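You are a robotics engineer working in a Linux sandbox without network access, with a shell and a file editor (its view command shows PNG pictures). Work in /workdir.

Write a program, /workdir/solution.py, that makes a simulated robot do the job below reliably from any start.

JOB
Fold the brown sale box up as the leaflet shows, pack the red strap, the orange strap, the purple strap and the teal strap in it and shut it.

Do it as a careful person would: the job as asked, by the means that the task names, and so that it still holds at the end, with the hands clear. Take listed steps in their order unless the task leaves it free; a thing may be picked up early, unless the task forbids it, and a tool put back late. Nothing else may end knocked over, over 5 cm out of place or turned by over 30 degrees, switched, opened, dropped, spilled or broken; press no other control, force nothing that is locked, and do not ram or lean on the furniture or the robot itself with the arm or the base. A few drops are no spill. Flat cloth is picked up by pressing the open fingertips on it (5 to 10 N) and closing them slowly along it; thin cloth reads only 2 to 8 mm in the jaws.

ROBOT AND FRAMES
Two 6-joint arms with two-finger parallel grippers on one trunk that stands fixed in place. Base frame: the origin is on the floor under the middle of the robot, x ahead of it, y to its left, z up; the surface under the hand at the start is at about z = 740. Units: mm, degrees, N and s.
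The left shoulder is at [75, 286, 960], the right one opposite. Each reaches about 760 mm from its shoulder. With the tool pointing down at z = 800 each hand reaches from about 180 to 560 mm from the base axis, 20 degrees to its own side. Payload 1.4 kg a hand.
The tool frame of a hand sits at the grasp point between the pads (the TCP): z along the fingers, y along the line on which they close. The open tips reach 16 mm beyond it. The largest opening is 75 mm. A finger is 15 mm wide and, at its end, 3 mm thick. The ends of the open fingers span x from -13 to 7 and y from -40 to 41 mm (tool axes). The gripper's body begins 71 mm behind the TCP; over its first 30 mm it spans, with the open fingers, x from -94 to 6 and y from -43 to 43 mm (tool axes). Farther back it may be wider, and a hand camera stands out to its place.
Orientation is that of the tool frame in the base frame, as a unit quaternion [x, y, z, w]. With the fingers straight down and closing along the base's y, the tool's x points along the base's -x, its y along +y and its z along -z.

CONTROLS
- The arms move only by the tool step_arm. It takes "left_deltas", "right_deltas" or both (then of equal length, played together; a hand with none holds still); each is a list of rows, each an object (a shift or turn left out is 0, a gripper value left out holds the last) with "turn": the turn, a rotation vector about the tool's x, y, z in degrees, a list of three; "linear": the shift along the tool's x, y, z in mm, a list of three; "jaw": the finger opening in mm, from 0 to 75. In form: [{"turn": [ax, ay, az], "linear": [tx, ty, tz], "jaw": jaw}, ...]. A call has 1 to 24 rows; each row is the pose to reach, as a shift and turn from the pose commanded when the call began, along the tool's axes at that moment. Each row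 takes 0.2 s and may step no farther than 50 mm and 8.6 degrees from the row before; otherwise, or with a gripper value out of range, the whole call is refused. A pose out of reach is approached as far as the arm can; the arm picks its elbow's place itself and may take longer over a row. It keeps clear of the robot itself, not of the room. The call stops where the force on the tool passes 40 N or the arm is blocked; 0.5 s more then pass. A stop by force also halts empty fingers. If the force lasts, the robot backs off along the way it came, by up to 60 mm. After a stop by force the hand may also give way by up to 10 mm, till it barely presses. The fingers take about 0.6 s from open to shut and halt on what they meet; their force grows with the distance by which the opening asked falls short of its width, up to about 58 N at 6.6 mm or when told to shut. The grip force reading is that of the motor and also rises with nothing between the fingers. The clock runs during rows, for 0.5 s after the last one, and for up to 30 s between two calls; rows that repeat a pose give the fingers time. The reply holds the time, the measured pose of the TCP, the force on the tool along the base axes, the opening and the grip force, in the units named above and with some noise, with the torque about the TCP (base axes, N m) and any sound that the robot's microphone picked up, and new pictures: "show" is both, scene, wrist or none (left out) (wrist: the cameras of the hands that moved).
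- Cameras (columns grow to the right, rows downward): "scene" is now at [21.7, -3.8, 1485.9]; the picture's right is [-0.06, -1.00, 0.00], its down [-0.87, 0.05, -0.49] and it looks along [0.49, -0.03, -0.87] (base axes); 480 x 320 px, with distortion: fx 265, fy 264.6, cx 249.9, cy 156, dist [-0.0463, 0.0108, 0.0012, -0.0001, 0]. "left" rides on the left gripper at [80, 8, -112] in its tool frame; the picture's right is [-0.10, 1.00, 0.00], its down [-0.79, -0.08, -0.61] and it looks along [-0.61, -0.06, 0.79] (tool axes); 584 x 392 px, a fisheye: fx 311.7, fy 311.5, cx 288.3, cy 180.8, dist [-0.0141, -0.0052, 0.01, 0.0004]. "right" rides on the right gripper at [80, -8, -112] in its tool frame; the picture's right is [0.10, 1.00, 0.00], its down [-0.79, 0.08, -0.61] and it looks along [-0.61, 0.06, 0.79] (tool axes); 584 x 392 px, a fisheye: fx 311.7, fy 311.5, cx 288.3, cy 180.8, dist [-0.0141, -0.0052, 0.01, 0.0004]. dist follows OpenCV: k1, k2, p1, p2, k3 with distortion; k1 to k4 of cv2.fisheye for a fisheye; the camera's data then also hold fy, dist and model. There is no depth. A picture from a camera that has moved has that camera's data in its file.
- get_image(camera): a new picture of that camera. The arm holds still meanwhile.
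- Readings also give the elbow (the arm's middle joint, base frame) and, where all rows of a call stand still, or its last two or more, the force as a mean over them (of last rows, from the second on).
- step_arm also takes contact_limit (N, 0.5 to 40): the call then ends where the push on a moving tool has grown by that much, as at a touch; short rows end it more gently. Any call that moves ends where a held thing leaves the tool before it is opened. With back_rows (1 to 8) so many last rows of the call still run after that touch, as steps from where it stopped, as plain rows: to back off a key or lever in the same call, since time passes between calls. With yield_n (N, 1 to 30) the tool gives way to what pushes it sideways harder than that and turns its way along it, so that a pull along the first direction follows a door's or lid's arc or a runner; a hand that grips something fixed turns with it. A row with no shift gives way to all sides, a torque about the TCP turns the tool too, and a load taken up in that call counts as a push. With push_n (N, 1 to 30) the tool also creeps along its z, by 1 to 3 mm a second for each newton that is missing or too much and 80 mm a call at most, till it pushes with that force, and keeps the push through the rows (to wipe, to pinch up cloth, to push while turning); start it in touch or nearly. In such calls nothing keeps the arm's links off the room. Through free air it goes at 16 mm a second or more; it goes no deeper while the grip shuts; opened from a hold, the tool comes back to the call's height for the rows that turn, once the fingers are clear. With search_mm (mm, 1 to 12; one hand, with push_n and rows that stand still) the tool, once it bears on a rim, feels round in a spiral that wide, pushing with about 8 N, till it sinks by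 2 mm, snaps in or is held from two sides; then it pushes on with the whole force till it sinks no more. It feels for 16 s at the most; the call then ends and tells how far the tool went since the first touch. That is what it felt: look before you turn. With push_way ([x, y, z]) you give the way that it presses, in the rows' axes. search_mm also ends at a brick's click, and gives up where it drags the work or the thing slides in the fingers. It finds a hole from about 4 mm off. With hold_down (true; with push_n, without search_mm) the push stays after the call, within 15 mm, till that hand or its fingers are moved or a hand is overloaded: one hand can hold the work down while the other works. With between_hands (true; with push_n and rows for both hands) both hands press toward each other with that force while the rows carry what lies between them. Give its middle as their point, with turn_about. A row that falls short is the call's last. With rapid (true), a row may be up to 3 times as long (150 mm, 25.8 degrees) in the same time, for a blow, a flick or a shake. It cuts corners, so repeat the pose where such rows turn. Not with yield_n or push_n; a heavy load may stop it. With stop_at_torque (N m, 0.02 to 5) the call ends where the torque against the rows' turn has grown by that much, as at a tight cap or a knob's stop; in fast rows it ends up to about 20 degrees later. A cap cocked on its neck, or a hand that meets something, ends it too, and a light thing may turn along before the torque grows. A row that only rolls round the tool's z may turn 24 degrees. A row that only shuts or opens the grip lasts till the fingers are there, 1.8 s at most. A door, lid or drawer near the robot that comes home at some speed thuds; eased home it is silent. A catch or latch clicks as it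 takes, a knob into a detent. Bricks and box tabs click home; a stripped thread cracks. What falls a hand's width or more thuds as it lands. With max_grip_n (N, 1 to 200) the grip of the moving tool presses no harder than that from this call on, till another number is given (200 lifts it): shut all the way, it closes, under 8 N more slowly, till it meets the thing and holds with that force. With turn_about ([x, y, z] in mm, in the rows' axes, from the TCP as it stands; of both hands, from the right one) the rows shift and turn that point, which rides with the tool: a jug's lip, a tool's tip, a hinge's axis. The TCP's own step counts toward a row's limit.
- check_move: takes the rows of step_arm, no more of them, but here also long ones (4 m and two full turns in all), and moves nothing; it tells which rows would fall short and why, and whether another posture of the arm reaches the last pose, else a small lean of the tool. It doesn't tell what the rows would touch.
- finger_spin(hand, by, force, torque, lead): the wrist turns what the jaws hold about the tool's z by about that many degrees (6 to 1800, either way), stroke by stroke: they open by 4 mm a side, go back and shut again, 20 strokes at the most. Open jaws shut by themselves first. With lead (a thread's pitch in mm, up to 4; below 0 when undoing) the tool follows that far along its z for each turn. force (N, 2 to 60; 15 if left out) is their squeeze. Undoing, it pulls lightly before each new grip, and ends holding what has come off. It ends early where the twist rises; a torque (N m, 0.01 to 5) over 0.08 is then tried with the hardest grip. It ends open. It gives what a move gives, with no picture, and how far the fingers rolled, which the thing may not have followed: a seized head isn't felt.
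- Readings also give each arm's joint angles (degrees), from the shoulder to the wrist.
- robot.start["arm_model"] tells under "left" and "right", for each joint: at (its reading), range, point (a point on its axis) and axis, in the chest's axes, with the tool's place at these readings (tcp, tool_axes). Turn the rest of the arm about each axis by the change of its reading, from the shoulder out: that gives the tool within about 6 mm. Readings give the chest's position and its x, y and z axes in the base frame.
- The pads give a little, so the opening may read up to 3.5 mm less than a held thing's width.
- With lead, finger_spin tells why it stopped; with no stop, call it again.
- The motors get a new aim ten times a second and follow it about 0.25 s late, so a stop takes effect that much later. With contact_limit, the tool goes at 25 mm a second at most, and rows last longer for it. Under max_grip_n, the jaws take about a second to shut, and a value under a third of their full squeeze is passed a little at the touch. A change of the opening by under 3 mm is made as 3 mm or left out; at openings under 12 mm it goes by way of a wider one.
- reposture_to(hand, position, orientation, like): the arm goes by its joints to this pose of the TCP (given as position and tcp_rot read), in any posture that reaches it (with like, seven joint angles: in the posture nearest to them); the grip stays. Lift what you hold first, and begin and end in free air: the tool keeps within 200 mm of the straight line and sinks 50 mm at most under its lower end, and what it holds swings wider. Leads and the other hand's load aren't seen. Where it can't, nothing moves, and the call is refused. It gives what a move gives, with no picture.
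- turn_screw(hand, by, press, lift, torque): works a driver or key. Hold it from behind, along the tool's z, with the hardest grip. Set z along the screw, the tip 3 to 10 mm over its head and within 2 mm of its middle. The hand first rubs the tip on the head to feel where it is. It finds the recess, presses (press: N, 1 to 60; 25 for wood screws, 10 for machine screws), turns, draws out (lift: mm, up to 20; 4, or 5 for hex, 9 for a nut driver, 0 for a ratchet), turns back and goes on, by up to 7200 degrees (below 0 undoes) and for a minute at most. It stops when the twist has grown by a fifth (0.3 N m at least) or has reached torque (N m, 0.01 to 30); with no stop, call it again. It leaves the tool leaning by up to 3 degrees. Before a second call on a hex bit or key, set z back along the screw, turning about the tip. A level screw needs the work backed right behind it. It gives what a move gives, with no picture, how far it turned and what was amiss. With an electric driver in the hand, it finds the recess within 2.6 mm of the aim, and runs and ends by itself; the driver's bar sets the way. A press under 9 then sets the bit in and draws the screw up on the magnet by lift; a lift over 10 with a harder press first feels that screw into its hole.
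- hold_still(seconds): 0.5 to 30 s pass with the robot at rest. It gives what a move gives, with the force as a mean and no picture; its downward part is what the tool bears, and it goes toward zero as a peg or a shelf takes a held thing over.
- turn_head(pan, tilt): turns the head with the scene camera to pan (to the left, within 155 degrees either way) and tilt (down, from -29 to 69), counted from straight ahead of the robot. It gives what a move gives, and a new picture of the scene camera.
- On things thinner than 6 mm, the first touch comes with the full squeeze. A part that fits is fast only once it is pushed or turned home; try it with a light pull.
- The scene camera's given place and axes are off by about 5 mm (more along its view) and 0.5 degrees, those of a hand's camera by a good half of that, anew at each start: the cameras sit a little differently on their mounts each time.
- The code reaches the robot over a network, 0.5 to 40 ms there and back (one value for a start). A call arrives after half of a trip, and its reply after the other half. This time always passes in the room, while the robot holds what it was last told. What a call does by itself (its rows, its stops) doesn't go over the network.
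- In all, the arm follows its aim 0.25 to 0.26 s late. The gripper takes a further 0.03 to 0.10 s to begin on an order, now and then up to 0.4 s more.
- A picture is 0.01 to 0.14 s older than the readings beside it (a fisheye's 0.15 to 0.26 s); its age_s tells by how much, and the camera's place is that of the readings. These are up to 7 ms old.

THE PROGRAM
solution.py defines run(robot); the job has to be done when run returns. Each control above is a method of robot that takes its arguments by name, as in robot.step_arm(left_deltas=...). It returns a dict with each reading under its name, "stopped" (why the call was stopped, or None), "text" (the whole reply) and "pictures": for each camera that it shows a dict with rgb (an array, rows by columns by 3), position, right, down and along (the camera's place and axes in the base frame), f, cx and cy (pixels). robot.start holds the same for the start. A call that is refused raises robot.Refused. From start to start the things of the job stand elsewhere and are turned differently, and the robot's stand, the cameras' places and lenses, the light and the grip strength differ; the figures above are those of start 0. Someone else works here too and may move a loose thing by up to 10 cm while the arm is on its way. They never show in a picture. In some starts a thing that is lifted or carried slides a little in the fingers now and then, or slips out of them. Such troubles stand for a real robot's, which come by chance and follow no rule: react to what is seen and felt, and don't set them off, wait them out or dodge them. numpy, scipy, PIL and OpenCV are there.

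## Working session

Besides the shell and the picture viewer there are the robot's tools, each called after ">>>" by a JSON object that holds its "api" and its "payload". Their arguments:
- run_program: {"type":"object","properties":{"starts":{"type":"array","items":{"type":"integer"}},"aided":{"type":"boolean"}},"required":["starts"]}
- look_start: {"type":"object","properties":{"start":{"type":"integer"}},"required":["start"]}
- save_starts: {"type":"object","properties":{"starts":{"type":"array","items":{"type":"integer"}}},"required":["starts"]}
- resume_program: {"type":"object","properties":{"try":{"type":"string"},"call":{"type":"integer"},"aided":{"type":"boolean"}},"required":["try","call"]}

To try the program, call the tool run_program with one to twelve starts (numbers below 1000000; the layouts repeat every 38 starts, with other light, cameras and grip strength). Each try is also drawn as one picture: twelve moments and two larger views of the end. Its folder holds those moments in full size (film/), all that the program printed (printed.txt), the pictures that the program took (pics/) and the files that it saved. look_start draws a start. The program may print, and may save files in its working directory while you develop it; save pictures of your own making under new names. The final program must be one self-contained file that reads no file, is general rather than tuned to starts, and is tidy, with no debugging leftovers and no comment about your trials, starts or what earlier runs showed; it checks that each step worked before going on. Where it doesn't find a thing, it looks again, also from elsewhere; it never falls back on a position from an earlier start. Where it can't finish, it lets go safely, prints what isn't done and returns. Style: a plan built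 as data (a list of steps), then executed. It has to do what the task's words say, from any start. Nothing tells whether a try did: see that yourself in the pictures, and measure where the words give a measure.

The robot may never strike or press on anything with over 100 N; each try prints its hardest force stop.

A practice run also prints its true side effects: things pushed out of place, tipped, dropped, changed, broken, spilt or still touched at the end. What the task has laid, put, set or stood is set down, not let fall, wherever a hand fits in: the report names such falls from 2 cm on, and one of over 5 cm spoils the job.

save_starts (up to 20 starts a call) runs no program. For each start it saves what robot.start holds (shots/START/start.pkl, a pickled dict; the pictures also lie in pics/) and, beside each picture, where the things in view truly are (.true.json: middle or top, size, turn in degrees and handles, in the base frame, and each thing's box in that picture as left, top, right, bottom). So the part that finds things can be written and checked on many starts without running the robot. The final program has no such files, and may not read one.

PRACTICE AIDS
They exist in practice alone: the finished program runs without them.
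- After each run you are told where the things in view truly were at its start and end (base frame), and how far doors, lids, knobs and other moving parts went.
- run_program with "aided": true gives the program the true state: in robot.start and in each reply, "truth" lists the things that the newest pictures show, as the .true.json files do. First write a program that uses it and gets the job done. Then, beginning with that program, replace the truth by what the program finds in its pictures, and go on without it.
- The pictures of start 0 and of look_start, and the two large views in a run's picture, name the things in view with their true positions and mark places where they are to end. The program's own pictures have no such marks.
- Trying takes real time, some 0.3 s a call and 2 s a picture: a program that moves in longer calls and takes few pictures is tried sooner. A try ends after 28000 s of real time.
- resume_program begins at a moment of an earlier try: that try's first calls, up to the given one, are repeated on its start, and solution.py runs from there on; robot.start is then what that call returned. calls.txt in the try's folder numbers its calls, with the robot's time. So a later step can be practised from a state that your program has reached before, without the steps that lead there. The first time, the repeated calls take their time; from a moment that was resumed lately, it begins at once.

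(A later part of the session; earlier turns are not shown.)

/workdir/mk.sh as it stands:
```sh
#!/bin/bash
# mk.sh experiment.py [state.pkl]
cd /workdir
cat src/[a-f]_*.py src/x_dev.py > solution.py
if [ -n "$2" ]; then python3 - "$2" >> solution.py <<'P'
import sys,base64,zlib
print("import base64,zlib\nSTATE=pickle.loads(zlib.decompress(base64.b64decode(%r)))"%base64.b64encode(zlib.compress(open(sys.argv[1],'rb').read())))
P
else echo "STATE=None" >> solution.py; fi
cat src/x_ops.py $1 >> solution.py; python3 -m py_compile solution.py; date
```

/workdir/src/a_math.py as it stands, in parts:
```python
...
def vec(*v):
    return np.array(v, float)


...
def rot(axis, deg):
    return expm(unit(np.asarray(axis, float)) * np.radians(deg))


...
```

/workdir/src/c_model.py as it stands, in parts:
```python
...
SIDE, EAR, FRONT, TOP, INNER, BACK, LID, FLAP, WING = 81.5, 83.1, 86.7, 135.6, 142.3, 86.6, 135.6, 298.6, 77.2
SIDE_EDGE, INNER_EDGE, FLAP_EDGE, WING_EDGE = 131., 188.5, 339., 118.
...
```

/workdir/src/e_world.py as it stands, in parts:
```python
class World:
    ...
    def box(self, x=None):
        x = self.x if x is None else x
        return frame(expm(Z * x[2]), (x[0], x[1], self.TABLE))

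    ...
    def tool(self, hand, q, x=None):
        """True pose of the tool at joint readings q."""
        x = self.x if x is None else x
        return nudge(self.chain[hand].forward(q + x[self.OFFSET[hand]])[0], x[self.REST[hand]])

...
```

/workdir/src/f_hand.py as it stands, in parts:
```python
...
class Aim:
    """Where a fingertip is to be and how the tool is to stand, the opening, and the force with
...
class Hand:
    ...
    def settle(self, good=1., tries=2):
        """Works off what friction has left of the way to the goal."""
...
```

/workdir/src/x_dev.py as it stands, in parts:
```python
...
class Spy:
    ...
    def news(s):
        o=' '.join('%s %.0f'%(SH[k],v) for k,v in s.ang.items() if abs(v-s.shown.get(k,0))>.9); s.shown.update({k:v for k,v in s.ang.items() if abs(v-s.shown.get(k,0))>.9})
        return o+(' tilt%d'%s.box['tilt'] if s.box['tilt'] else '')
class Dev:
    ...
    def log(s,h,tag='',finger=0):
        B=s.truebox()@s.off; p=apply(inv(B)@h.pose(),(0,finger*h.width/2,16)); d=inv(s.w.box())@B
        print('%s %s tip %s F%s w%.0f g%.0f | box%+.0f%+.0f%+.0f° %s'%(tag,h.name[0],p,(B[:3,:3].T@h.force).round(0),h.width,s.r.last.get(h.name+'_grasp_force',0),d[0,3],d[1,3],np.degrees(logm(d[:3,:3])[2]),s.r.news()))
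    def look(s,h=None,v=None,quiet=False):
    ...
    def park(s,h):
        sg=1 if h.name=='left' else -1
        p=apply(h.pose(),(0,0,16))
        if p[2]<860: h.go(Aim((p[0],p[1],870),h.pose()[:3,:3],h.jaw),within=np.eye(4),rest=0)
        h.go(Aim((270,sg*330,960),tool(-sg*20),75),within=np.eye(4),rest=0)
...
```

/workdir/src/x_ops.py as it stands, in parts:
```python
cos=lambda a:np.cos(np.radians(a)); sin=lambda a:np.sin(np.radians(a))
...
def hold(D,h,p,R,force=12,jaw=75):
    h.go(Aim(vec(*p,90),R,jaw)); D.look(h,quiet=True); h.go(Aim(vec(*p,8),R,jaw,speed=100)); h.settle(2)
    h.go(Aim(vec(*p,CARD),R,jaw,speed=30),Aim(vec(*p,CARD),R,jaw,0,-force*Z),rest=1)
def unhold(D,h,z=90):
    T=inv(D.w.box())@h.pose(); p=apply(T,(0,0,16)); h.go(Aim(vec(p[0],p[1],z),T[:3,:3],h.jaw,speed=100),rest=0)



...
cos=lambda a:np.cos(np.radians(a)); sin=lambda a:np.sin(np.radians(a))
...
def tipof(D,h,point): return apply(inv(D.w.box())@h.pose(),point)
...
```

>>> {"api": "resume_program", "payload": {"try": "043_start1", "call": 150, "aided": true}}

```text
start 1: the program ran to its end; ended at 449 s after 119 calls; force stops 0; side effects: none; picture: runs/044_start1/film.png
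truly, at the start (base frame, mm): brown sale box middle [390.0, -96.0, 741.0], turned 1.0 degrees; red strap middle [642.0, 340.0, 750.0], turned 92.0 degrees; brown sale box inside top [390.0, -94.0, 743.0], turned 1.0 degrees; orange strap middle [520.0, 357.0, 750.0], turned -107.0 degrees; purple strap middle [430.0, -369.0, 750.0], turned 40.0 degrees; teal strap middle [517.0, -411.0, 750.0], turned 61.0 degrees; brown sale box left lid wing middle [289.0, 122.0, 741.0], turned to 0.0 degrees (shut 90.0, open 0.0); brown sale box lid middle [385.0, 121.0, 741.0], turned to 0.0 degrees (shut 90.0, open 0.0); brown sale box left back ear middle [282.0, 12.0, 741.0], turned to 0.0 degrees (shut 90.0, open 0.0); brown sale box back wall middle [387.0, 15.0, 741.0], turned to -0.0 degrees (shut 90.0, open 0.0); brown sale box left front ear middle [287.0, -211.0, 741.0], turned to -0.0 degrees (shut 90.0, open 0.0); brown sale box front wall middle [393.0, -207.0, 741.0], turned to -0.0 degrees (shut 90.0, open 0.0); brown sale box wall top middle [394.0, -235.0, 741.0], turned to -0.0 degrees (shut 90.0, open 0.0); brown sale box inner wall middle [395.0, -263.0, 741.0], turned to 0.0 degrees (shut 90.0, open 0.0); brown sale box lid flap middle [382.0, 222.0, 741.0], turned to 0.0 degrees (shut 90.0, open 0.0); brown sale box left side middle [284.0, -99.0, 741.0], turned to -0.0 degrees (shut 90.0, open 0.0)
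truly, at the end (base frame, mm): brown sale box middle [384.0, -86.0, 742.0], turned -2.0 degrees; red strap middle [642.0, 340.0, 750.0], turned 92.0 degrees; brown sale box inside top [384.0, -85.0, 743.0], turned -2.0 degrees; orange strap middle [520.0, 357.0, 750.0], turned -107.0 degrees; purple strap middle [430.0, -369.0, 750.0], turned 40.0 degrees; teal strap middle [517.0, -411.0, 750.0], turned 61.0 degrees; brown sale box inner wall middle [381.0, -196.0, 807.0], turned to 61.6 degrees (shut 90.0, open 0.0); brown sale box wall top middle [380.0, -206.0, 783.0], turned to 4.1 degrees (shut 90.0, open 0.0); brown sale box left front ear middle [324.0, -172.0, 771.0], turned to 81.5 degrees (shut 90.0, open 0.0); brown sale box front wall middle [381.0, -188.0, 761.0], turned to 51.2 degrees (shut 90.0, open 0.0); brown sale box lid flap middle [393.0, 232.0, 742.0], turned to 0.0 degrees (shut 90.0, open 0.0); brown sale box left lid wing middle [294.0, 137.0, 742.0], turned to 0.1 degrees (shut 90.0, open 0.0); brown sale box right front ear middle [437.0, -175.0, 769.0], turned to 81.9 degrees (shut 90.0, open 0.0); brown sale box left side middle [298.0, -84.0, 766.0], turned to 80.2 degrees (shut 90.0, open 0.0); brown sale box lid middle [390.0, 131.0, 742.0], turned to -0.0 degrees (shut 90.0, open 0.0); brown sale box left back ear middle [302.0, 27.0, 766.0], turned to 2.1 degrees (shut 90.0, open 0.0)
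truly, parts that move: brown sale box left lid wing turns from 90 (shut) to 0 (open) degrees: 0 at the start, 0 to 0.1 on the way, 0.1 at the end; brown sale box lid turns from 90 (shut) to 0 (open) degrees: 0 at the start, -0.6 to 0.1 on the way, -0 at the end; brown sale box left back ear turns from 90 (shut) to 0 (open) degrees: 0 at the start, -39.9 to 6.1 on the way, 2.1 at the end; brown sale box back wall turns from 90 (shut) to 0 (open) degrees: -0 at the start, -1.5 to 0.4 on the way, 0 at the end; brown sale box left front ear turns from 90 (shut) to 0 (open) degrees: -0 at the start, -39.5 to 161.9 on the way, 81.5 at the end; brown sale box front wall turns from 90 (shut) to 0 (open) degrees: -0 at the start, -0.4 to 91.1 on the way, 51.2 at the end; brown sale box wall top turns from 90 (shut) to 0 (open) degrees: -0 at the start, -0.1 to 16 on the way, 4.1 at the end; brown sale box inner wall turns from 90 (shut) to 0 (open) degrees: 0 at the start, 0 to 109.5 on the way, 61.6 at the end
inner d20 |-6 w60 x10 BE- -17 FE- -17 S- 89 S+ 84 |26 w35 x5 I 4 | rest 
inner d20 |-6 w58 x8  |32 w48 x6 T 7 I 34 | rest T 0 I 11
inner d21 |-2 w69 x20  |32 w58 x21 T 11 I 51 | rest T 1 I 21
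== mark in call 188
ear t0 az85 | 40 T -0 FE+ 36 | 98 FE+ 97 | r FE+ 48 | 80 w59 FE+ 78 | 130 w53 FE+ 126 S+ 78 | 158 w20 FE+ 156 S+ 90 | r tip [  75.1 -108.9   64.6] F[-1.  1. -2.] w52 g0 | box-0+0-0° FE+ 80
ear t0 az85 | 40 FE- 33 | 98 FE- 94 FE+ 101 | r FE- 46 | 80 w58 FE- 82 S- 85 | 130 w53 FE- 128 | 158 w19 FE- 162 S- 92 | r tip [ -68.7 -113.2   69. ] F[-0.  1. -2.] w52 g0 | box+0+0-0° FE- 82
== mark fe call 209
ear t0 az71 | 40 S- 85 FE+ 80 S+ 88 BE+ 32 | 98 S+ 85 BE+ 100 | r S+ 83 BE+ 49 | 80 w62 BE+ 76 | 130 w56 S+ 82 BE+ 129 | 168 w14 S+ 85 BE+ 172 | l tip [ 81.7 101.5  66.7] F[-0. -0. -2.] w54 g0 | box-0+0+0° S+ 82 BE+ 87
  look left 0.59 box [389.4 -90.6] 1.0 err [-10.4   1.8] 0.0 
ear t10 az64 | 40 BE- -7 S- 39 | 98 S- 44 | r BE- -9 S- 63 | 80 w65 S- 67 | 130 w59 BE- -15 B -2 F 1 S- 54 tilt1 | 168 w17 BE- 6 B -0 F -0 S- 92 | l tip [-78.7 120.5  65.8] F[ 1. -0. -2.] w57 g0 | box+9-3-2° BE- 2 S- 80
== mark be call 241
== mark held call 248
in r tip [   2.7 -188.     3.5] F[ 4. -5.  2.] w0 g12 | box+0+0-0° 
arc r tip [  1.1 -81.9  84.7] F[-1. -2. -2.] w0 g11 | box+0+0-0° FE- 87 F 80 T 8 I 34 S- 78 FE+ 87 S+ 80
top70 r tip [  1.7 -50.8  71.9] F[-1. -2.  4.] w44 g0 | box+0+0-0° FE- 93 F 91 T 16 I 53 FE+ 94
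top100 r tip [  1.7 -48.1  57.5] F[-3. -3.  5.] w43 g0 | box+0+0-0° T 14 I 78
top130 r tip [  1.9 -53.3  52.3] F[-3. -1. 12.] w34 g6 | box+0+0-0° FE- 91 T 7 I 95 S- 80 FE+ 91
top160 r tip [  2.1 -63.6  51.7] F[ 0. -1. 20.] w24 g14 | box+0+0-0° I 100
top180 r tip [  2.7 -69.4  51.4] F[ 1. -1. 20.] w20 g22 | box+0+0-0° I 105 S- 81 S+ 81
pinch r tip [  2.5 -72.2  51.2] F[ 1. -1. 22.] w17 g27 | box+0+0-0° I 109
open r tip [  2.2 -57.7  38.9] F[ 0.  1. 11.] w40 g1 | box+0+0-0° T 16 S- 83 S+ 83
up r tip [  1.6 -63.4  88.7] F[ 1.  1. -2.] w40 g0 | box+0+0-0° FE- 82 F 52 T 4 I 62 S- 80 FE+ 82
== mark front call 264
  look None 0.96 box [391.1 -85.4] -2.0 err [-7.  -0.9] -0.0
```

```bash
cd /workdir && cat >> src/x_ops.py <<'E'

def lift(D,h,c,n,L,R0,tau=6,push=10,down=5,upto=40,tag=''):
    f=int(np.sign(R0[:,1]@n)); R=rot(np.cross(n,Z),-tau)@R0
    def A(a,F=push,dn=0,out=0,up=0,speed=25):
        u=n*cos(a)+Z*sin(a)
        return Aim(c+u*(L+out)+Z*(3*sin(tau)+up),R,75,f,-u*F-Z*dn+(Z*cos(a)-n*sin(a))*min(a,8)/4*(F>0),speed=speed)
    h.go(A(0,0,0,8,45,200)); D.look(h,quiet=True); h.go(A(0,0,0,7,4,100)); h.settle()
    def rep(t):
        p=tipof(D,h,A(0).point)-c; return ' |%s r%.0f z%.1f F%.0f,%.0f %s'%(t,np.hypot(p@n,p[2])-L,p[2],h.force@D.w.box()[:3,:3]@n,h.force[2],D.r.news())
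    h.go(A(0,0,down,6),A(0,down,down,3),A(0,down+3,down),A(0,push,down),A(0,push,down/2),rest=1); out=tag+rep('in')
    h.go(*[A(a*49/L) for a in (0,2,4,7,10,14)],rest=0); out+=rep(14)
    h.go(*[A(a,speed=50) for a in np.linspace(20*49/L,upto,4)],rest=1); out+=rep(upto)
    h.go(A(upto,0,0,0,0,50),A(upto*.6,0,0,8,0,100),A(upto,0,0,14,40,150),rest=0); D.log(h,out+' |')
E
cat > e.py <<'E'
def go(D,L,R):
    hold(D,L,(0,28),tool(-90,-90,40),22)
    lift(D,R,vec(0,-FRONT,0),-Y,INNER_EDGE-FRONT,tool(0),tag='front',upto=25)
    lift(D,R,vec(SIDE,-10,0),X,49.5,tool(90,90,35),tag='far')
    lift(D,R,vec(-SIDE,-10,0),-X,49.5,tool(90,90,35),tag='near')
    unhold(D,L); D.park(L); hold(D,R,(0,205),tool(90,90,40),22)
    lift(D,L,vec(0,FLAP,0),Y,40.4,tool(0),tag='flap')
    lift(D,L,vec(WING,240,0),X,40.8,tool(-90,-90,35),tag='farw')
    lift(D,L,vec(-WING,240,0),-X,40.8,tool(-90,-90,35),tag='nearw')
E
./mk.sh e.py runs/030_start1/state_init.pkl
```

```text
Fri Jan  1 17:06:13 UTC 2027
```

>>> {"api": "resume_program", "payload": {"try": "030_start1", "call": 19, "aided": true}}

```text
start 1: the program ran to its end; ended at 132 s after 62 calls; force stops 4, the hardest at 50 N; side effects: sale box lid is still touched; picture: runs/045_start1/film.png
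truly, at the start (base frame, mm): brown sale box middle [390.0, -96.0, 741.0], turned 1.0 degrees; red strap middle [642.0, 340.0, 750.0], turned 92.0 degrees; brown sale box inside top [390.0, -94.0, 743.0], turned 1.0 degrees; orange strap middle [520.0, 357.0, 750.0], turned -107.0 degrees; purple strap middle [430.0, -369.0, 750.0], turned 40.0 degrees; teal strap middle [517.0, -411.0, 750.0], turned 61.0 degrees; brown sale box left lid wing middle [289.0, 122.0, 741.0], turned to 0.0 degrees (shut 90.0, open 0.0); brown sale box lid middle [385.0, 121.0, 741.0], turned to 0.0 degrees (shut 90.0, open 0.0); brown sale box left back ear middle [282.0, 12.0, 741.0], turned to 0.0 degrees (shut 90.0, open 0.0); brown sale box back wall middle [387.0, 15.0, 741.0], turned to -0.0 degrees (shut 90.0, open 0.0); brown sale box left front ear middle [287.0, -211.0, 741.0], turned to -0.0 degrees (shut 90.0, open 0.0); brown sale box front wall middle [393.0, -207.0, 741.0], turned to -0.0 degrees (shut 90.0, open 0.0); brown sale box wall top middle [394.0, -235.0, 741.0], turned to -0.0 degrees (shut 90.0, open 0.0); brown sale box inner wall middle [395.0, -263.0, 741.0], turned to 0.0 degrees (shut 90.0, open 0.0); brown sale box lid flap middle [382.0, 222.0, 741.0], turned to 0.0 degrees (shut 90.0, open 0.0); brown sale box left side middle [284.0, -99.0, 741.0], turned to -0.0 degrees (shut 90.0, open 0.0)
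truly, at the end (base frame, mm): brown sale box middle [397.0, -62.0, 742.0], turned 5.0 degrees; red strap middle [642.0, 340.0, 750.0], turned 92.0 degrees; brown sale box inside top [397.0, -61.0, 743.0], turned 5.0 degrees; orange strap middle [520.0, 357.0, 750.0], turned -107.0 degrees; purple strap middle [430.0, -369.0, 750.0], turned 40.0 degrees; teal strap middle [517.0, -411.0, 750.0], turned 61.0 degrees; brown sale box lid middle [379.0, 154.0, 741.0], turned to 0.0 degrees (shut 90.0, open 0.0); brown sale box left lid wing middle [283.0, 149.0, 742.0], turned to 0.3 degrees (shut 90.0, open 0.0); brown sale box back wall middle [388.0, 48.0, 742.0], turned to -0.0 degrees (shut 90.0, open 0.0); brown sale box right lid wing middle [475.0, 165.0, 742.0], turned to 0.2 degrees (shut 90.0, open 0.0); brown sale box left back ear middle [282.0, 39.0, 742.0], turned to 0.0 degrees (shut 90.0, open 0.0); brown sale box lid flap middle [371.0, 255.0, 742.0], turned to 1.8 degrees (shut 90.0, open 0.0); brown sale box right back ear middle [494.0, 57.0, 742.0], turned to 0.1 degrees (shut 90.0, open 0.0); brown sale box left side middle [291.0, -71.0, 742.0], turned to 0.1 degrees (shut 90.0, open 0.0); brown sale box right side middle [503.0, -54.0, 742.0], turned to 0.1 degrees (shut 90.0, open 0.0); brown sale box front wall middle [407.0, -173.0, 742.0], turned to 0.2 degrees (shut 90.0, open 0.0)
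truly, parts that move: brown sale box left lid wing turns from 90 (shut) to 0 (open) degrees: 0 at the start, 0 to 0.3 on the way, 0.3 at the end; brown sale box lid turns from 90 (shut) to 0 (open) degrees: 0 at the start, 0 to 0.1 on the way, 0 at the end; brown sale box left back ear turns from 90 (shut) to 0 (open) degrees: 0 at the start, 0 to 0 on the way, 0 at the end; brown sale box back wall turns from 90 (shut) to 0 (open) degrees: -0 at the start, -0.1 to 0.1 on the way, -0 at the end; brown sale box left front ear turns from 90 (shut) to 0 (open) degrees: -0 at the start, -0 to -0 on the way, 0 at the end; brown sale box front wall turns from 90 (shut) to 0 (open) degrees: -0 at the start, -0 to 10.4 on the way, 0.2 at the end; brown sale box wall top turns from 90 (shut) to 0 (open) degrees: -0 at the start, -0.2 to 14.1 on the way, -0.2 at the end; brown sale box inner wall turns from 90 (shut) to 0 (open) degrees: 0 at the start, 0 to 13.3 on the way, -0 at the end
front |in r-5 z1.9 F10,-0  |14 r-5 z12.4 F10,-1 F 3 T 3 I 2 |25 r-6 z42.5 F8,0 F 10 T 14 I 13 | r tip [   0.8 -155.2   92.7] F[ 2.  1. -2.] w75 g0 | box+0+0-0° F 1 T -0 I -0
far |in r-7 z12.9 F17,8  |14 r-34 z7.0 F8,2  |40 r-19 z9.3 F9,2  | r tip [ 74.4 -11.9  75.3] F[-1.  0. -3.] w75 g0 | box+2+1+1° 
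   !! stop stopped in row 8 (left hand): the force on the tool passed its limit at 40 N (the readings are from after the 
   !! right hand OOR: row 1 (row 1: the arm would meet the robot's body; short by 3.0 mm and 1.0 degrees)
   !! stop stopped in row 2 (right hand): the force on the tool passed its limit at 41 N (the readings are from after the
near |in r-13 z26.5 F4,3  |14 r-6 z32.9 F1,-3  |40 r-6 z38.2 F0,-2  | r tip [-110.3  -21.4   81.9] F[ 0.  0. -3.] w75 g0 | box+6+12-0° 
   !! stop stopped in row 12 (left hand): the arm was blocked; the commanded pose is now the measured one
flap |in r-5 z0.7 F10,0  |14 r-5 z7.7 F10,-3 FL 10 |40 r-4 z12.9 F9,-3 FL 17 | l tip [ -0.  304.1  78.5] F[ 0.  1. -2.] w75 g0 | box+0+0+0° FL 2
farw |in r4 z-0.8 F16,0  |14 r-4 z-0.2 F23,-3  |40 r-15 z-0.1 F20,-5  | l tip [ 96.  227.2  80.5] F[-1.  1. -2.] w75 g0 | box-6+6+2° 
   !! stop stopped in row 8 (right hand): the force on the tool passed its limit at 50 N (the readings are from after the
   !! left hand OOR: row 2 (row 2: the arm would meet the robot's body; short by 26.0 mm and 5.0 degrees)
   !! stop stopped in row 2 (left hand): the force on the tool passed its limit at 46 N (the readings are from after the 
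TROUBLE blocked
```

```bash
cd /workdir && ls && ls src && wc -l src/*.py && cat mk.sh && cat src/a_math.py src/b_kin.py src/c_model.py
```

```text
__pycache__
cam.py
e.py
ex.py
geo.py
kin.py
last.sh
lay.py
lib0.py
lib1.py
mk.sh
mont.py
pics
reach.py
runs
shots
show.py
solution.py
src
start0
stiff.py
t1.py
t2.py
t3.py
t4.py
t5.py
t6.py
t7.py
t8.py
tk.py
v
a_math.py
b_kin.py
c_model.py
d_view.py
e_world.py
f_hand.py
x_cal.py
x_dev.py
x_fin.py
x_ops.py
   67 src/a_math.py
   41 src/b_kin.py
   82 src/c_model.py
   78 src/d_view.py
  141 src/e_world.py
  121 src/f_hand.py
   49 src/x_cal.py
   76 src/x_dev.py
   49 src/x_fin.py
  120 src/x_ops.py
  824 total
#!/bin/bash
# mk.sh experiment.py [state.pkl]
cd /workdir
cat src/[a-f]_*.py src/x_dev.py > solution.py
if [ -n "$2" ]; then python3 - "$2" >> solution.py <<'P'
import sys,base64,zlib
print("import base64,zlib\nSTATE=pickle.loads(zlib.decompress(base64.b64decode(%r)))"%base64.b64encode(zlib.compress(open(sys.argv[1],'rb').read())))
P
else echo "STATE=None" >> solution.py; fi
cat src/x_ops.py $1 >> solution.py; python3 -m py_compile solution.py; date
import numpy as np
import cv2
from scipy.ndimage import map_coordinates
from scipy.spatial.transform import Rotation

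X, Y, Z = np.eye(3)
DOWN = np.diag([-1., 1., -1.])
HANDS = ('left', 'right')


def vec(*v):
    return np.array(v, float)


def unit(v):
    return v / np.linalg.norm(v, axis=-1, keepdims=True)


def expm(v):
    return Rotation.from_rotvec(v).as_matrix()


def logm(R):
    return Rotation.from_matrix(R).as_rotvec()


def rot(axis, deg):
    return expm(unit(np.asarray(axis, float)) * np.radians(deg))


def heading(deg):
    return rot(Z, deg) @ X


def wrap(deg):
    return (deg + 180) % 360 - 180


def frame(R=np.eye(3), p=(0, 0, 0)):
    T = np.eye(4)
    T[:3, :3], T[:3, 3] = R, p
    return T


def inv(T):
    return frame(T[:3, :3].T, -T[:3, :3].T @ T[:3, 3])


def apply(T, P):
    return np.asarray(P, float) @ T[:3, :3].T + T[:3, 3]


def nudge(T, d):
    """T shifted by d[:3] (mm) and turned in place by d[3:] (rad), in the axes it is given in."""
    return frame(expm(d[3:]) @ T[:3, :3], T[:3, 3] + d[:3])


def gap(T, U):
    """The d for which nudge(U, d) is T."""
    return np.r_[T[:3, 3] - U[:3, 3], logm(T[:3, :3] @ U[:3, :3].T)]


def tool(body, toward=0., tilt=0.):
    """Fingers down with the gripper's body on the side of heading `body`, then leant so that
    they point toward heading `toward`."""
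    return rot(heading(toward - 90), tilt) @ rot(Z, body) @ DOWN


class Chain:
    """Kinematics of one arm; angles in radians."""
    JOINTS = [0, 1, 3, 4, 5, 6]
    STRAIGHT = np.radians(14)

    def __init__(self, start, hand):
        model = start['arm_model'][hand]
        chest = frame(np.array(start['chest axes'], float).T, start['chest position'])
        pick = lambda key: np.array(model[key], float)[self.JOINTS]
        self.at, self.limits = np.radians(pick('at')), np.radians(pick('range'))
        self.limits[2, 0] = self.STRAIGHT
        self.points, self.axes = apply(chest, pick('point')), unit(pick('axis') @ chest[:3, :3].T)
        self.home = chest @ frame(expm(logm(np.array(model['tool_axes'], float).T)), model['tcp'])

    def forward(self, q):
        """Tool pose, its Jacobian, and a point on each joint's axis."""
        R, t, points, axes = np.eye(3), np.zeros(3), [], []
        for turn, point, axis in zip(expm(self.axes * (q - self.at)[:, None]), self.points, self.axes):
            points.append(R @ point + t)
            axes.append(R @ axis)
            t = t + R @ (point - turn @ point)
            R = R @ turn
        T, points, axes = frame(R, t) @ self.home, np.array(points), np.array(axes)
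        return T, np.r_[np.cross(axes, T[:3, 3] - points).T, axes.T], points

    def solve(self, T, q=None, offset=np.zeros(6)):
        """Joint angles for T, and the degrees left to the nearest limit (below 0: out of reach)."""
        q = np.radians([0, 20, 80, 50, 90, 0.]) if q is None else q.copy()
        weight = vec(1, 1, 1, 200, 200, 200)
        for _ in range(30):
            now, J, _ = self.forward(q)
            e, J = gap(T, now) * weight, J * weight[:, None]
            if np.linalg.norm(e) < .05:
                break
            step = np.linalg.solve(J.T @ J + 25 * np.eye(6), J.T @ e)
            q += step * min(1, .45 / np.abs(step).max())
            q[2] = max(q[2], self.STRAIGHT + offset[2])
        room = np.degrees(np.minimum(q - offset - self.limits[:, 0], self.limits[:, 1] - q + offset).min())
        return q, room - np.linalg.norm(e)


# The blank, flat, in the box frame: origin on the table under the middle of the base, the lid
# toward +y.  A panel is (parent, point on its crease, way from the crease to the panel, outline).
CARD = 2.8
SIDE, EAR, FRONT, TOP, INNER, BACK, LID, FLAP, WING = 81.5, 83.1, 86.7, 135.6, 142.3, 86.6, 135.6, 298.6, 77.2
SIDE_EDGE, INNER_EDGE, FLAP_EDGE, WING_EDGE = 131., 188.5, 339., 118.


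def both_sides(half):
    return half + [(-x, y) for x, y in half[::-1]]


PANELS = {
    'base': (None, None, None, both_sides([(SIDE, -FRONT), (SIDE, BACK)])),
    'front': ('base', (0, -FRONT), -Y, both_sides([(82.5, -TOP), (82.5, -FRONT)])),
    'top': ('front', (0, -TOP), -Y, both_sides([(79, -INNER), (79, -TOP)])),
    'inner': ('top', (0, -INNER), -Y, both_sides([(76.5, -INNER_EDGE), (79, -INNER)])),
    'back': ('base', (0, BACK), Y, both_sides([(82.5, BACK), (82.5, LID)])),
    'lid': ('back', (0, LID), Y, both_sides([(WING, LID), (WING, FLAP)])),
    'flap': ('lid', (0, FLAP), Y, both_sides([(73, FLAP), (61, FLAP_EDGE)]))}
for mark, s in (('+', 1), ('-', -1)):
    for name, parent, crease, way, outline in (
            ('side', 'base', (SIDE, 0), s * X,
             [(SIDE, -EAR), (SIDE_EDGE, -EAR), (SIDE_EDGE, EAR), (SIDE, EAR)]),
            ('front ear', 'side' + mark, (0, -EAR), -Y,
             [(84.5, -EAR), (84.5, -141.3), (119.5, -141.3), (129.3, -123), (129.3, -EAR)]),
            ('back ear', 'side' + mark, (0, EAR), Y,
             [(84.5, EAR), (84.5, 139.5), (119.2, 139.5), (129.2, 120), (129.2, EAR)]),
            ('wing', 'lid', (WING, 0), s * X,
             [(WING, 140), (88.5, 146), (98, 155), (109.8, 171.5), (WING_EDGE, 187), (WING_EDGE, 276), (WING, 289.8)])):
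        PANELS[name + mark] = (parent, (s * crease[0], crease[1]), way, [(s * x, y) for x, y in outline])
NAMES = list(PANELS)


def placed(angles):
    """Where each panel of the flat blank gets to when its creases stand at these angles."""
    out = {}
    for name, (parent, crease, way, _) in PANELS.items():
        out[name] = np.eye(4)
        if parent:
            pivot, R = vec(*crease, CARD / 2), rot(np.cross(way, Z), angles.get(name, 0.))
            out[name] = out[parent] @ frame(R, pivot - R @ pivot)
    return out


def family(name):
    return [name] + [n for child in NAMES if PANELS[child][0] == name for n in family(child)]


def outline_marks(spacing=5.):
    """Points along all panel edges (flat blank), their outward normals, panel and edge numbers."""
    points, normals, owners, edges, walls = [], [], [], [], []
    for k, name in enumerate(NAMES):
        corners = np.array([(*c, CARD / 2) for c in PANELS[name][3]])
        walls.append([])
        for i, (a, b) in enumerate(zip(corners, np.roll(corners, -1, 0))):
            out = unit(np.cross(b - a, Z))
            out *= np.sign(out @ (a - corners.mean(0)))
            walls[k].append((*out[:2], out @ a))
            count = int(np.linalg.norm(b - a) / spacing)
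            for t in (np.arange(count) + .5) / max(count, 1):
                points.append(a + (b - a) * t), normals.append(out), owners.append(k), edges.append(i)
    return np.array(points), np.array(normals), np.array(owners), np.array(edges), [np.array(w) for w in walls]


MARKS, MARK_OUT, MARK_PANEL, MARK_EDGE, WALLS = outline_marks()


def first_hit(panels, eye, targets):
    """For rays from the eye through the targets: number of the nearest panel (-1: none) and how
    far along it is met (1: at the target)."""
    which, depth = np.full(len(targets), -1), np.full(len(targets), np.inf)
    for k, name in enumerate(NAMES):
        back = inv(panels[name])
        e, d = apply(back, eye), (targets - eye) @ back[:3, :3].T
        for level in (0, CARD / 2, CARD):
            t = (level - e[2]) / np.where(np.abs(d[:, 2]) < 1e-9, 1e-9, d[:, 2])
            xy = e[:2] + t[:, None] * d[:, :2]
            hit = (t > 0) & (t < depth) & (xy @ WALLS[k][:, :2].T <= WALLS[k][:, 2]).all(1)
            which[hit], depth[hit] = k, t[hit]
    return which, depth
```

```bash
cd /workdir && cat src/d_view.py src/e_world.py src/f_hand.py
```

```text
class Picture:
    """One camera picture with its lens."""

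    def __init__(self, data, hand=None):
        self.data, self.rgb, self.hand = data, np.asarray(data['rgb'], np.float32), hand and hand.name
        axes = np.array([data['right'], data['down'], data['along']], float).T
        self.pose = frame(expm(logm(axes)), data['position'])
        if hand:
            self.q, self.jaw, self.on_tool = hand.q, hand.width, inv(hand.reading) @ self.pose
        smooth = cv2.GaussianBlur(self.rgb, (0, 0), .7)
        self.light = smooth.mean(2)
        self.brown = (smooth[..., 0] - smooth[..., 2]) / (self.light + 10)

    def project(self, P):
        """Pixels of points given in the camera's own axes."""
        c, k = self.data, self.data['dist']
        x, y, z = np.moveaxis(P, -1, 0)
        if c['model'] == 'fisheye':
            r = np.hypot(x, y) + 1e-9
            t = np.arctan2(r, z)
            scale = t * np.polyval([k[3], k[2], k[1], k[0], 1], t * t) / r
            u, v = x * scale, y * scale
        else:
            a, b = x / np.maximum(z, 1), y / np.maximum(z, 1)
            r2 = np.minimum(a * a + b * b, 2.5)
            scale = np.polyval([k[4], k[1], k[0], 1], r2)
            u = a * scale + 2 * k[2] * a * b + k[3] * (r2 + 2 * a * a)
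            v = b * scale + k[2] * (r2 + 2 * b * b) + 2 * k[3] * a * b
        return np.stack([c['cx'] + c['f'] * u, c['cy'] + c['fy'] * v], -1)

    def sample(self, layer, uv, outside=np.nan):
        return map_coordinates(layer, [uv[..., 1], uv[..., 0]], order=1, cval=outside)

    def finger_end(self, guess):
        """Pixel of the dark fingertip that stands out upward near the guess, or None."""
        u, v = np.round(guess).astype(int)
        patch = self.rgb[v - 22:v + 34, u - 30:u + 31].mean(2)
        dark, clear = np.percentile(patch[-8:], 10), np.median(patch[:8])
        if clear < 1.5 * dark:
            return None
        _, labels = cv2.connectedComponents((patch < .65 * dark + .35 * clear).astype(np.uint8))
        finger = labels == labels[-3, patch[-3].argmin()]
        top = np.flatnonzero(finger.any(1))[0]
        if not 4 < top < 44:
            return None
        middle = int(np.flatnonzero(finger[top + 2]).mean())
        if not 8 < middle < 52:
            return None
        end = patch[top - 4:top + 7, middle - 8:middle + 9]
        dark, clear = np.sort(end[-2:].ravel())[:4].mean(), np.median(end[:2])
        cover = np.clip(1.4 * (clear - end) / (clear - dark) - .2, 0, 1)
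        row = np.interp(3, np.maximum.accumulate(cover.sum(1)), np.arange(11))
        band = cover[int(row) + 1:int(row) + 4].sum(0)
        if not 9 < band.sum() < 27:
            return None
        return vec(u - 38 + middle + band @ np.arange(17) / band.sum(), v - 26 + top + row)

    def card_edges(self, pixels, normals, reach):
        """Looks along each normal for the step from card to background.  Returns how far off it
        lies, where one was found, and where neither the frame nor a gripper is in the way."""
        far = np.ceil(reach.max(initial=3))
        steps = np.arange(-far - 4, far + 4.1, .5)
        lines = pixels[:, None] + normals[:, None] * steps[:, None]
        brown, light = self.sample(self.brown, lines), self.sample(self.light, lines)
        drop = brown[:, 4:-12] - brown[:, 12:-4]
        usable = (light[:, 16:] > .5 * light[:, :-16]) & np.isfinite(drop) & (np.abs(steps[8:-8]) <= reach[:, None])
        drop = np.where(usable, drop, -1)
        rows, best = np.arange(len(pixels)), (drop - .002 * np.abs(steps[8:-8])).argmax(1)
        edge = brown[rows[:, None], best[:, None] + np.arange(17)]
        inside, outside = edge[:, :3].mean(1), edge[:, -3:].mean(1)
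        part = np.clip((edge[:, 2:-2] - outside[:, None]) / (inside - outside + 1e-9)[:, None], 0, 1).sum(1)
        miss = steps[best + 2] + .5 * (part - .5)
        found = (drop[rows, best] > .2) & (inside - outside > .2) & np.isfinite(miss)
        card = np.median(light[rows, best][found]) if found.any() else 100
        middle = len(steps) // 2
        return miss, found, found | (light[:, middle - 8:middle + 9].min(1) > .55 * card)


class World:
    """What is known of the box and of the robot's own errors, as one Kalman filter."""
    BOX, SCENE = slice(0, 3), slice(27, 33)
    OFFSET = {'left': slice(3, 9), 'right': slice(9, 15)}
    REST = {'left': slice(15, 21), 'right': slice(21, 27)}
    CREASE = {name: 32 + k for k, name in enumerate(NAMES) if k}
    REST_SPREAD = vec(1.2, 1.2, 1.2, .004, .004, .004)
    TABLE = 740.

    def __init__(self, start):
        self.chain = {hand: Chain(start, hand) for hand in HANDS}
        self.mount = {hand: np.zeros(6) for hand in HANDS}
        self.seen_at = {hand: np.zeros(6) for hand in HANDS}
        self.x = np.zeros(32 + len(NAMES))
        offsets = np.radians([1, 1, 1.5, 2.5, 2, 2])
        self.P = np.diag(np.r_[30, 30, .1, offsets, offsets, self.REST_SPREAD, self.REST_SPREAD,
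                               5, 5, 8, .01, .01, .01, [.003] * (len(NAMES) - 1)] ** 2)

    def box(self, x=None):
        x = self.x if x is None else x
        return frame(expm(Z * x[2]), (x[0], x[1], self.TABLE))

    def angles(self, x=None):
        x = self.x if x is None else x
        return {name: np.degrees(x[i]) for name, i in self.CREASE.items()}

    def tool(self, hand, q, x=None):
        """True pose of the tool at joint readings q."""
        x = self.x if x is None else x
        return nudge(self.chain[hand].forward(q + x[self.OFFSET[hand]])[0], x[self.REST[hand]])

    def joints(self, hand, T, q=None):
        """Joint readings that truly put the tool at T, and the room left to the limits."""
        offset = self.x[self.OFFSET[hand]]
        q, room = self.chain[hand].solve(nudge(T, -self.x[self.REST[hand]]), None if q is None else q + offset, offset)
        return q - offset, room

    def loosen(self, shift=3., turn=1.5):
        self.P[self.BOX, self.BOX] += np.diag(vec(shift, shift, np.radians(turn)) ** 2)

    def expect(self, name, angle, spread):
        i = self.CREASE[name]
        self.P[i], self.P[:, i] = 0, 0
        self.x[i], self.P[i, i] = np.radians(angle), np.radians(spread) ** 2

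    def camera(self, view, x=None):
        """True pose of a view's camera, the point about which its errors turn it, and how it
        moves with the filter's state."""
        x = self.x if x is None else x
        follows = np.zeros((6, len(x)))
        if view.hand is None:
            follows[:, self.SCENE] = np.eye(6)
            pose = nudge(view.pose, x[self.SCENE])
            return pose, pose[:3, 3], follows
        follows[:, self.OFFSET[view.hand]] = self.chain[view.hand].forward(view.q + x[self.OFFSET[view.hand]])[1]
        follows[:, self.REST[view.hand]] = np.eye(6)
        T = self.tool(view.hand, view.q, x)
        return T @ nudge(view.on_tool, self.mount[view.hand]), T[:3, 3], follows

    def calibrate_mount(self, views):
        """Places a hand's camera on its tool by where the open fingertips show in its pictures."""
        ends = [vec(6.3, side * (views[0].jaw / 2 + 1.7), 15) for side in (-1, 1)]
        pixels = lambda d: views[0].project(apply(inv(nudge(views[0].on_tool, np.r_[d, 0, 0, 0])), ends))
        found = [[p for p in (view.finger_end(guess) for view in views) if p is not None] for guess in pixels([0] * 3)]
        if all(found):
            found, d = np.array([np.median(f, 0) for f in found]), np.zeros(3)
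            for _ in range(3):
                J = np.array([(pixels(d + step) - pixels(d)).ravel() for step in np.eye(3)]).T
                d += np.linalg.solve(J.T @ J + .02 * np.eye(3), J.T @ (found - pixels(d)).ravel() - .02 * d)
            self.mount[views[0].hand][:3] = d

    def rim(self, view, x):
        """The marks on the box's outline against the background: places, outward ways, numbers."""
        box, panels = self.box(x), placed(self.angles(x))
        eye = apply(inv(box), self.camera(view, x)[0][:3, 3])
        T = np.array([panels[name] for name in NAMES])[MARK_PANEL]
        P = np.einsum('nij,nj->ni', T[:, :3, :3], MARKS) + T[:, :3, 3]
        out, up = np.einsum('nij,nj->ni', T[:, :3, :3], MARK_OUT), T[:, :3, 2]
        across = unit(np.cross(np.cross(up, out), P - eye))
        across *= np.sign((across * out).sum(1))[:, None]
        P += up * (CARD / 2 * np.sign((across * up).sum(1)))[:, None]
        step = across * np.linalg.norm(P - eye, axis=1)[:, None]
        free = (first_hit(panels, eye, np.r_[P + .004 * step, P + .02 * step])[0] < 0).reshape(2, -1).all(0)
        return apply(box, P[free]), across[free] @ box[:3, :3].T, np.flatnonzero(free)

    def slopes(self, view, x, P, marks, normals):
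        """How the marks move along their normals in the picture with the filter's state."""
        camera, centre, follows = self.camera(view, x)
        pixels = lambda P: (view.project(apply(inv(camera), P)) * normals).sum(1)
        now = pixels(P)
        g = np.array([(pixels(P + .1 * axis) - now) / .1 for axis in np.eye(3)]).T
        box, panels = self.box(x), placed(self.angles(x))
        J = -np.c_[g, np.cross(P - centre, g)] @ follows
        J[:, :2], J[:, 2] = g[:, :2], np.cross(P - box[:3, 3], g)[:, 2]
        for name, i in self.CREASE.items():
            _, crease, way, _ = PANELS[name]
            T = box @ panels[name]
            moves = np.isin(MARK_PANEL[marks], [NAMES.index(n) for n in family(name)])
            J[:, i] = moves * (np.cross(P - apply(T, (*crease, CARD / 2)), g) @ T[:3, :3] @ np.cross(way, Z))
        return now, J

    def age(self, view):
        """The part of an arm's error that the joint offsets leave over fades as the arm moves."""
        if view.hand:
            keep, i = np.exp(-np.linalg.norm(view.q - self.seen_at[view.hand]) / .5), self.REST[view.hand]
            self.x[i] *= keep
            self.P[i] *= keep
            self.P[:, i] *= keep
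            self.P[i, i] += (1 - keep ** 2) * np.diag(self.REST_SPREAD ** 2)
            self.seen_at[view.hand] = view.q

    def fit(self, view, x):
        """Best state for this view, searched from x; its covariance; the marks that agree."""
        known, spread = np.linalg.inv(self.P), self.P
        for most in (36, 24, 14, 8, 5, 3, 3):
            P, across, marks = self.rim(view, x)
            to_camera = inv(self.camera(view, x)[0])
            pixels = view.project(apply(to_camera, P))
            normals = unit(view.project(apply(to_camera, P + across)) - pixels)
            now, J = self.slopes(view, x, P, marks, normals)
            reach = np.clip(2 + 3 * np.sqrt(np.einsum('ij,jk,ik->i', J, self.P, J)), 3, most)
            miss, found, open_view = view.card_edges(pixels, normals, reach)
            J, miss, reach, step = J[found], miss[found], reach[found], np.zeros(len(x))
            for tight in (1.5, 2.5, 4, 5):
                weight = 1 / (1 + ((miss - J @ step) / np.maximum(.8, reach / tight)) ** 2) / np.maximum(1, reach / 4) ** 2
                spread = np.linalg.inv(known + J.T @ (J * weight[:, None]))
                step = spread @ (J.T @ (weight * miss) - known @ (x - self.x))
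            x = x + step
        good = np.abs(miss - J @ step) < 1.5
        return x, spread, marks[found][good], marks[open_view]

    def update(self, view):
        """Takes a view in; returns the share of the box's outline that showed where it should."""
        self.age(view)
        x, spread, good, tried = self.fit(view, self.x)
        share = len(good) / max(len(tried), 30)
        if share > .5:
            self.x, self.P = x, (spread + spread.T) / 2
        return share


class Trouble(Exception):
    """A step that did not work."""


class Aim:
    """Where a fingertip is to be and how the tool is to stand, the opening, and the force with
    which the tip is to press.  finger: -1 or 1 for the tip on that side of the tool's y, 0 for
    the point between the tips.  span: the opening that the jaws will truly have, if it differs."""

    def __init__(self, tip, R, jaw, finger=0, push=(0, 0, 0), span=None, speed=200):
        self.tip, self.R, self.jaw, self.push, self.speed = vec(*tip), R, jaw, vec(*push), speed
        self.point = vec(1.2 - np.clip(35 * R[2, 0], -5.2, 5.2), finger * (jaw if span is None else span) / 2, 16)

    def pose(self, within):
        return within @ frame(self.R, self.tip - self.R @ self.point)


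class Hand:
    """Moves one arm to true poses: its joint offsets, friction and softness are made up for."""
    LAG = np.radians([.2, .8, .6, .55, .48, .42])
    STIFF = vec(80, 80, 80, 10, 10, 10) * 1000

    def __init__(self, robot, world, name):
        self.robot, self.world, self.name, self.chain = robot, world, name, world.chain[name]
        self.read(robot.start)
        self.jaw = 75.
        self.restart()

    def read(self, reply):
        get = lambda key: reply[f'{self.name}_{key}']
        self.reading = frame(Rotation.from_quat(get('tcp_rot')).as_matrix(), get('position'))
        self.q = self.chain.solve(self.reading, np.radians(get('joint angles'))[Chain.JOINTS], np.full(6, -1.))[0]
        self.width, self.force = get('grip_width'), vec(*get('force'))

    def restart(self):
        self.goal, self.sent, self.lag = self.q, self.q, np.zeros(6)
        self.load, self.push = np.zeros(6), np.zeros(3)

    def pose(self):
        return self.world.tool(self.name, self.q)

    def rows(self, aims, within):
        """Joint commands and openings that lead through the aims."""
        rows = []
        for aim in aims:
            start, end = self.world.tool(self.name, self.goal), aim.pose(within)
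            a, b, turn = apply(start, aim.point), apply(end, aim.point), gap(end, start)[3:]
            first, change = self.push, within[:3, :3] @ aim.push - self.push
            count = int(np.ceil(max(1, 5 * np.linalg.norm(b - a) / aim.speed, np.linalg.norm(change) / 8,
                                    np.degrees(np.linalg.norm(turn)) / min(7, aim.speed / 10))))
            for part in np.arange(1, count + 1) / count:
                R = expm(turn * part) @ start[:3, :3]
                q, room = self.world.joints(self.name, frame(R, a + (b - a) * part - R @ aim.point), self.goal)
                if room < -8:
                    self.goal, self.push = self.sent - self.lag - self.load, first
                    raise Trouble(f'the {self.name} hand does not reach that far')
                self.push = first + change * part
                load = self.chain.forward(q)[1].T @ np.r_[self.push, np.cross(R @ aim.point, self.push)] / self.STIFF
                self.lag = np.clip(self.lag + 3 * (q + load - self.goal - self.load), -self.LAG, self.LAG)
                self.goal, self.load, self.jaw = q, load, aim.jaw
                rows.append((q + load + self.lag, self.jaw))
        return rows

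    def room(self, aims, within=None):
        """Degrees that the joints have to spare at the worst of these aims."""
        within, q, least = self.world.box() if within is None else within, None, np.inf
        for aim in aims:
            q, room = self.world.joints(self.name, aim.pose(within), q)
            least = min(least, room)
        return least

    def go(self, *aims, within=None, rest=3, **options):
        rows = self.rows(aims, self.world.box() if within is None else within)
        return play({self: rows + rows[-1:] * rest}, **options)

    def settle(self, good=1., tries=2):
        """Works off what friction has left of the way to the goal."""
        for _ in range(tries):
            J, short, lag = self.chain.forward(self.q)[1], self.goal - self.q, self.sent - self.q
            if np.linalg.norm(J[:3] @ short) < good:
                break
            way, matters = np.sign(short), np.abs(short) * np.linalg.norm(J[:3], axis=0) > .4
            self.lag = np.where(matters, way * np.maximum(way * lag, .8 * self.LAG), lag - short)
            play({self: [(self.goal + self.lag, self.jaw)] * 3})

    def view(self):
        return Picture(self.robot.get_image(camera=self.name)['pictures'][self.name], self)


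def play(rows, **options):
    """Sends joint commands for one hand or both; returns why they were cut short, or None."""
    poses = {}
    for hand, commands in rows.items():
        poses[hand], last = [], hand.sent
        for q, jaw in commands:
            d = gap(hand.chain.forward(q)[0], hand.chain.forward(last)[0])
            count = int(max(np.linalg.norm(d[:3]) / 48, np.degrees(np.linalg.norm(d[3:])) / 8.3)) + 1
            poses[hand] += [(last + (q - last) * k / count, jaw) for k in range(1, count + 1)]
            last = q
    length = max(map(len, poses.values()))
    for first in range(0, length, 24):
        deltas = {}
        for hand, commands in poses.items():
            part = (commands + commands[-1:] * length)[first:min(first + 24, length)]
            back = inv(hand.chain.forward(hand.sent)[0])
            steps = [(back @ hand.chain.forward(q)[0], jaw) for q, jaw in part]
            deltas[hand.name + '_deltas'] = [
                dict(linear=D[:3, 3].tolist(), turn=np.degrees(logm(D[:3, :3])).tolist(), jaw=float(jaw))
                for D, jaw in steps]
            hand.sent = part[-1][0]
        reply = hand.robot.step_arm(**deltas, **options)
        cut = reply['stopped'] or next((line for line in reply['text'].split('\n') if 'out of reach' in line), None)
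        for hand in rows:
            hand.read(reply)
            if cut:
                hand.restart()
        if cut:
            return cut
    return None
```

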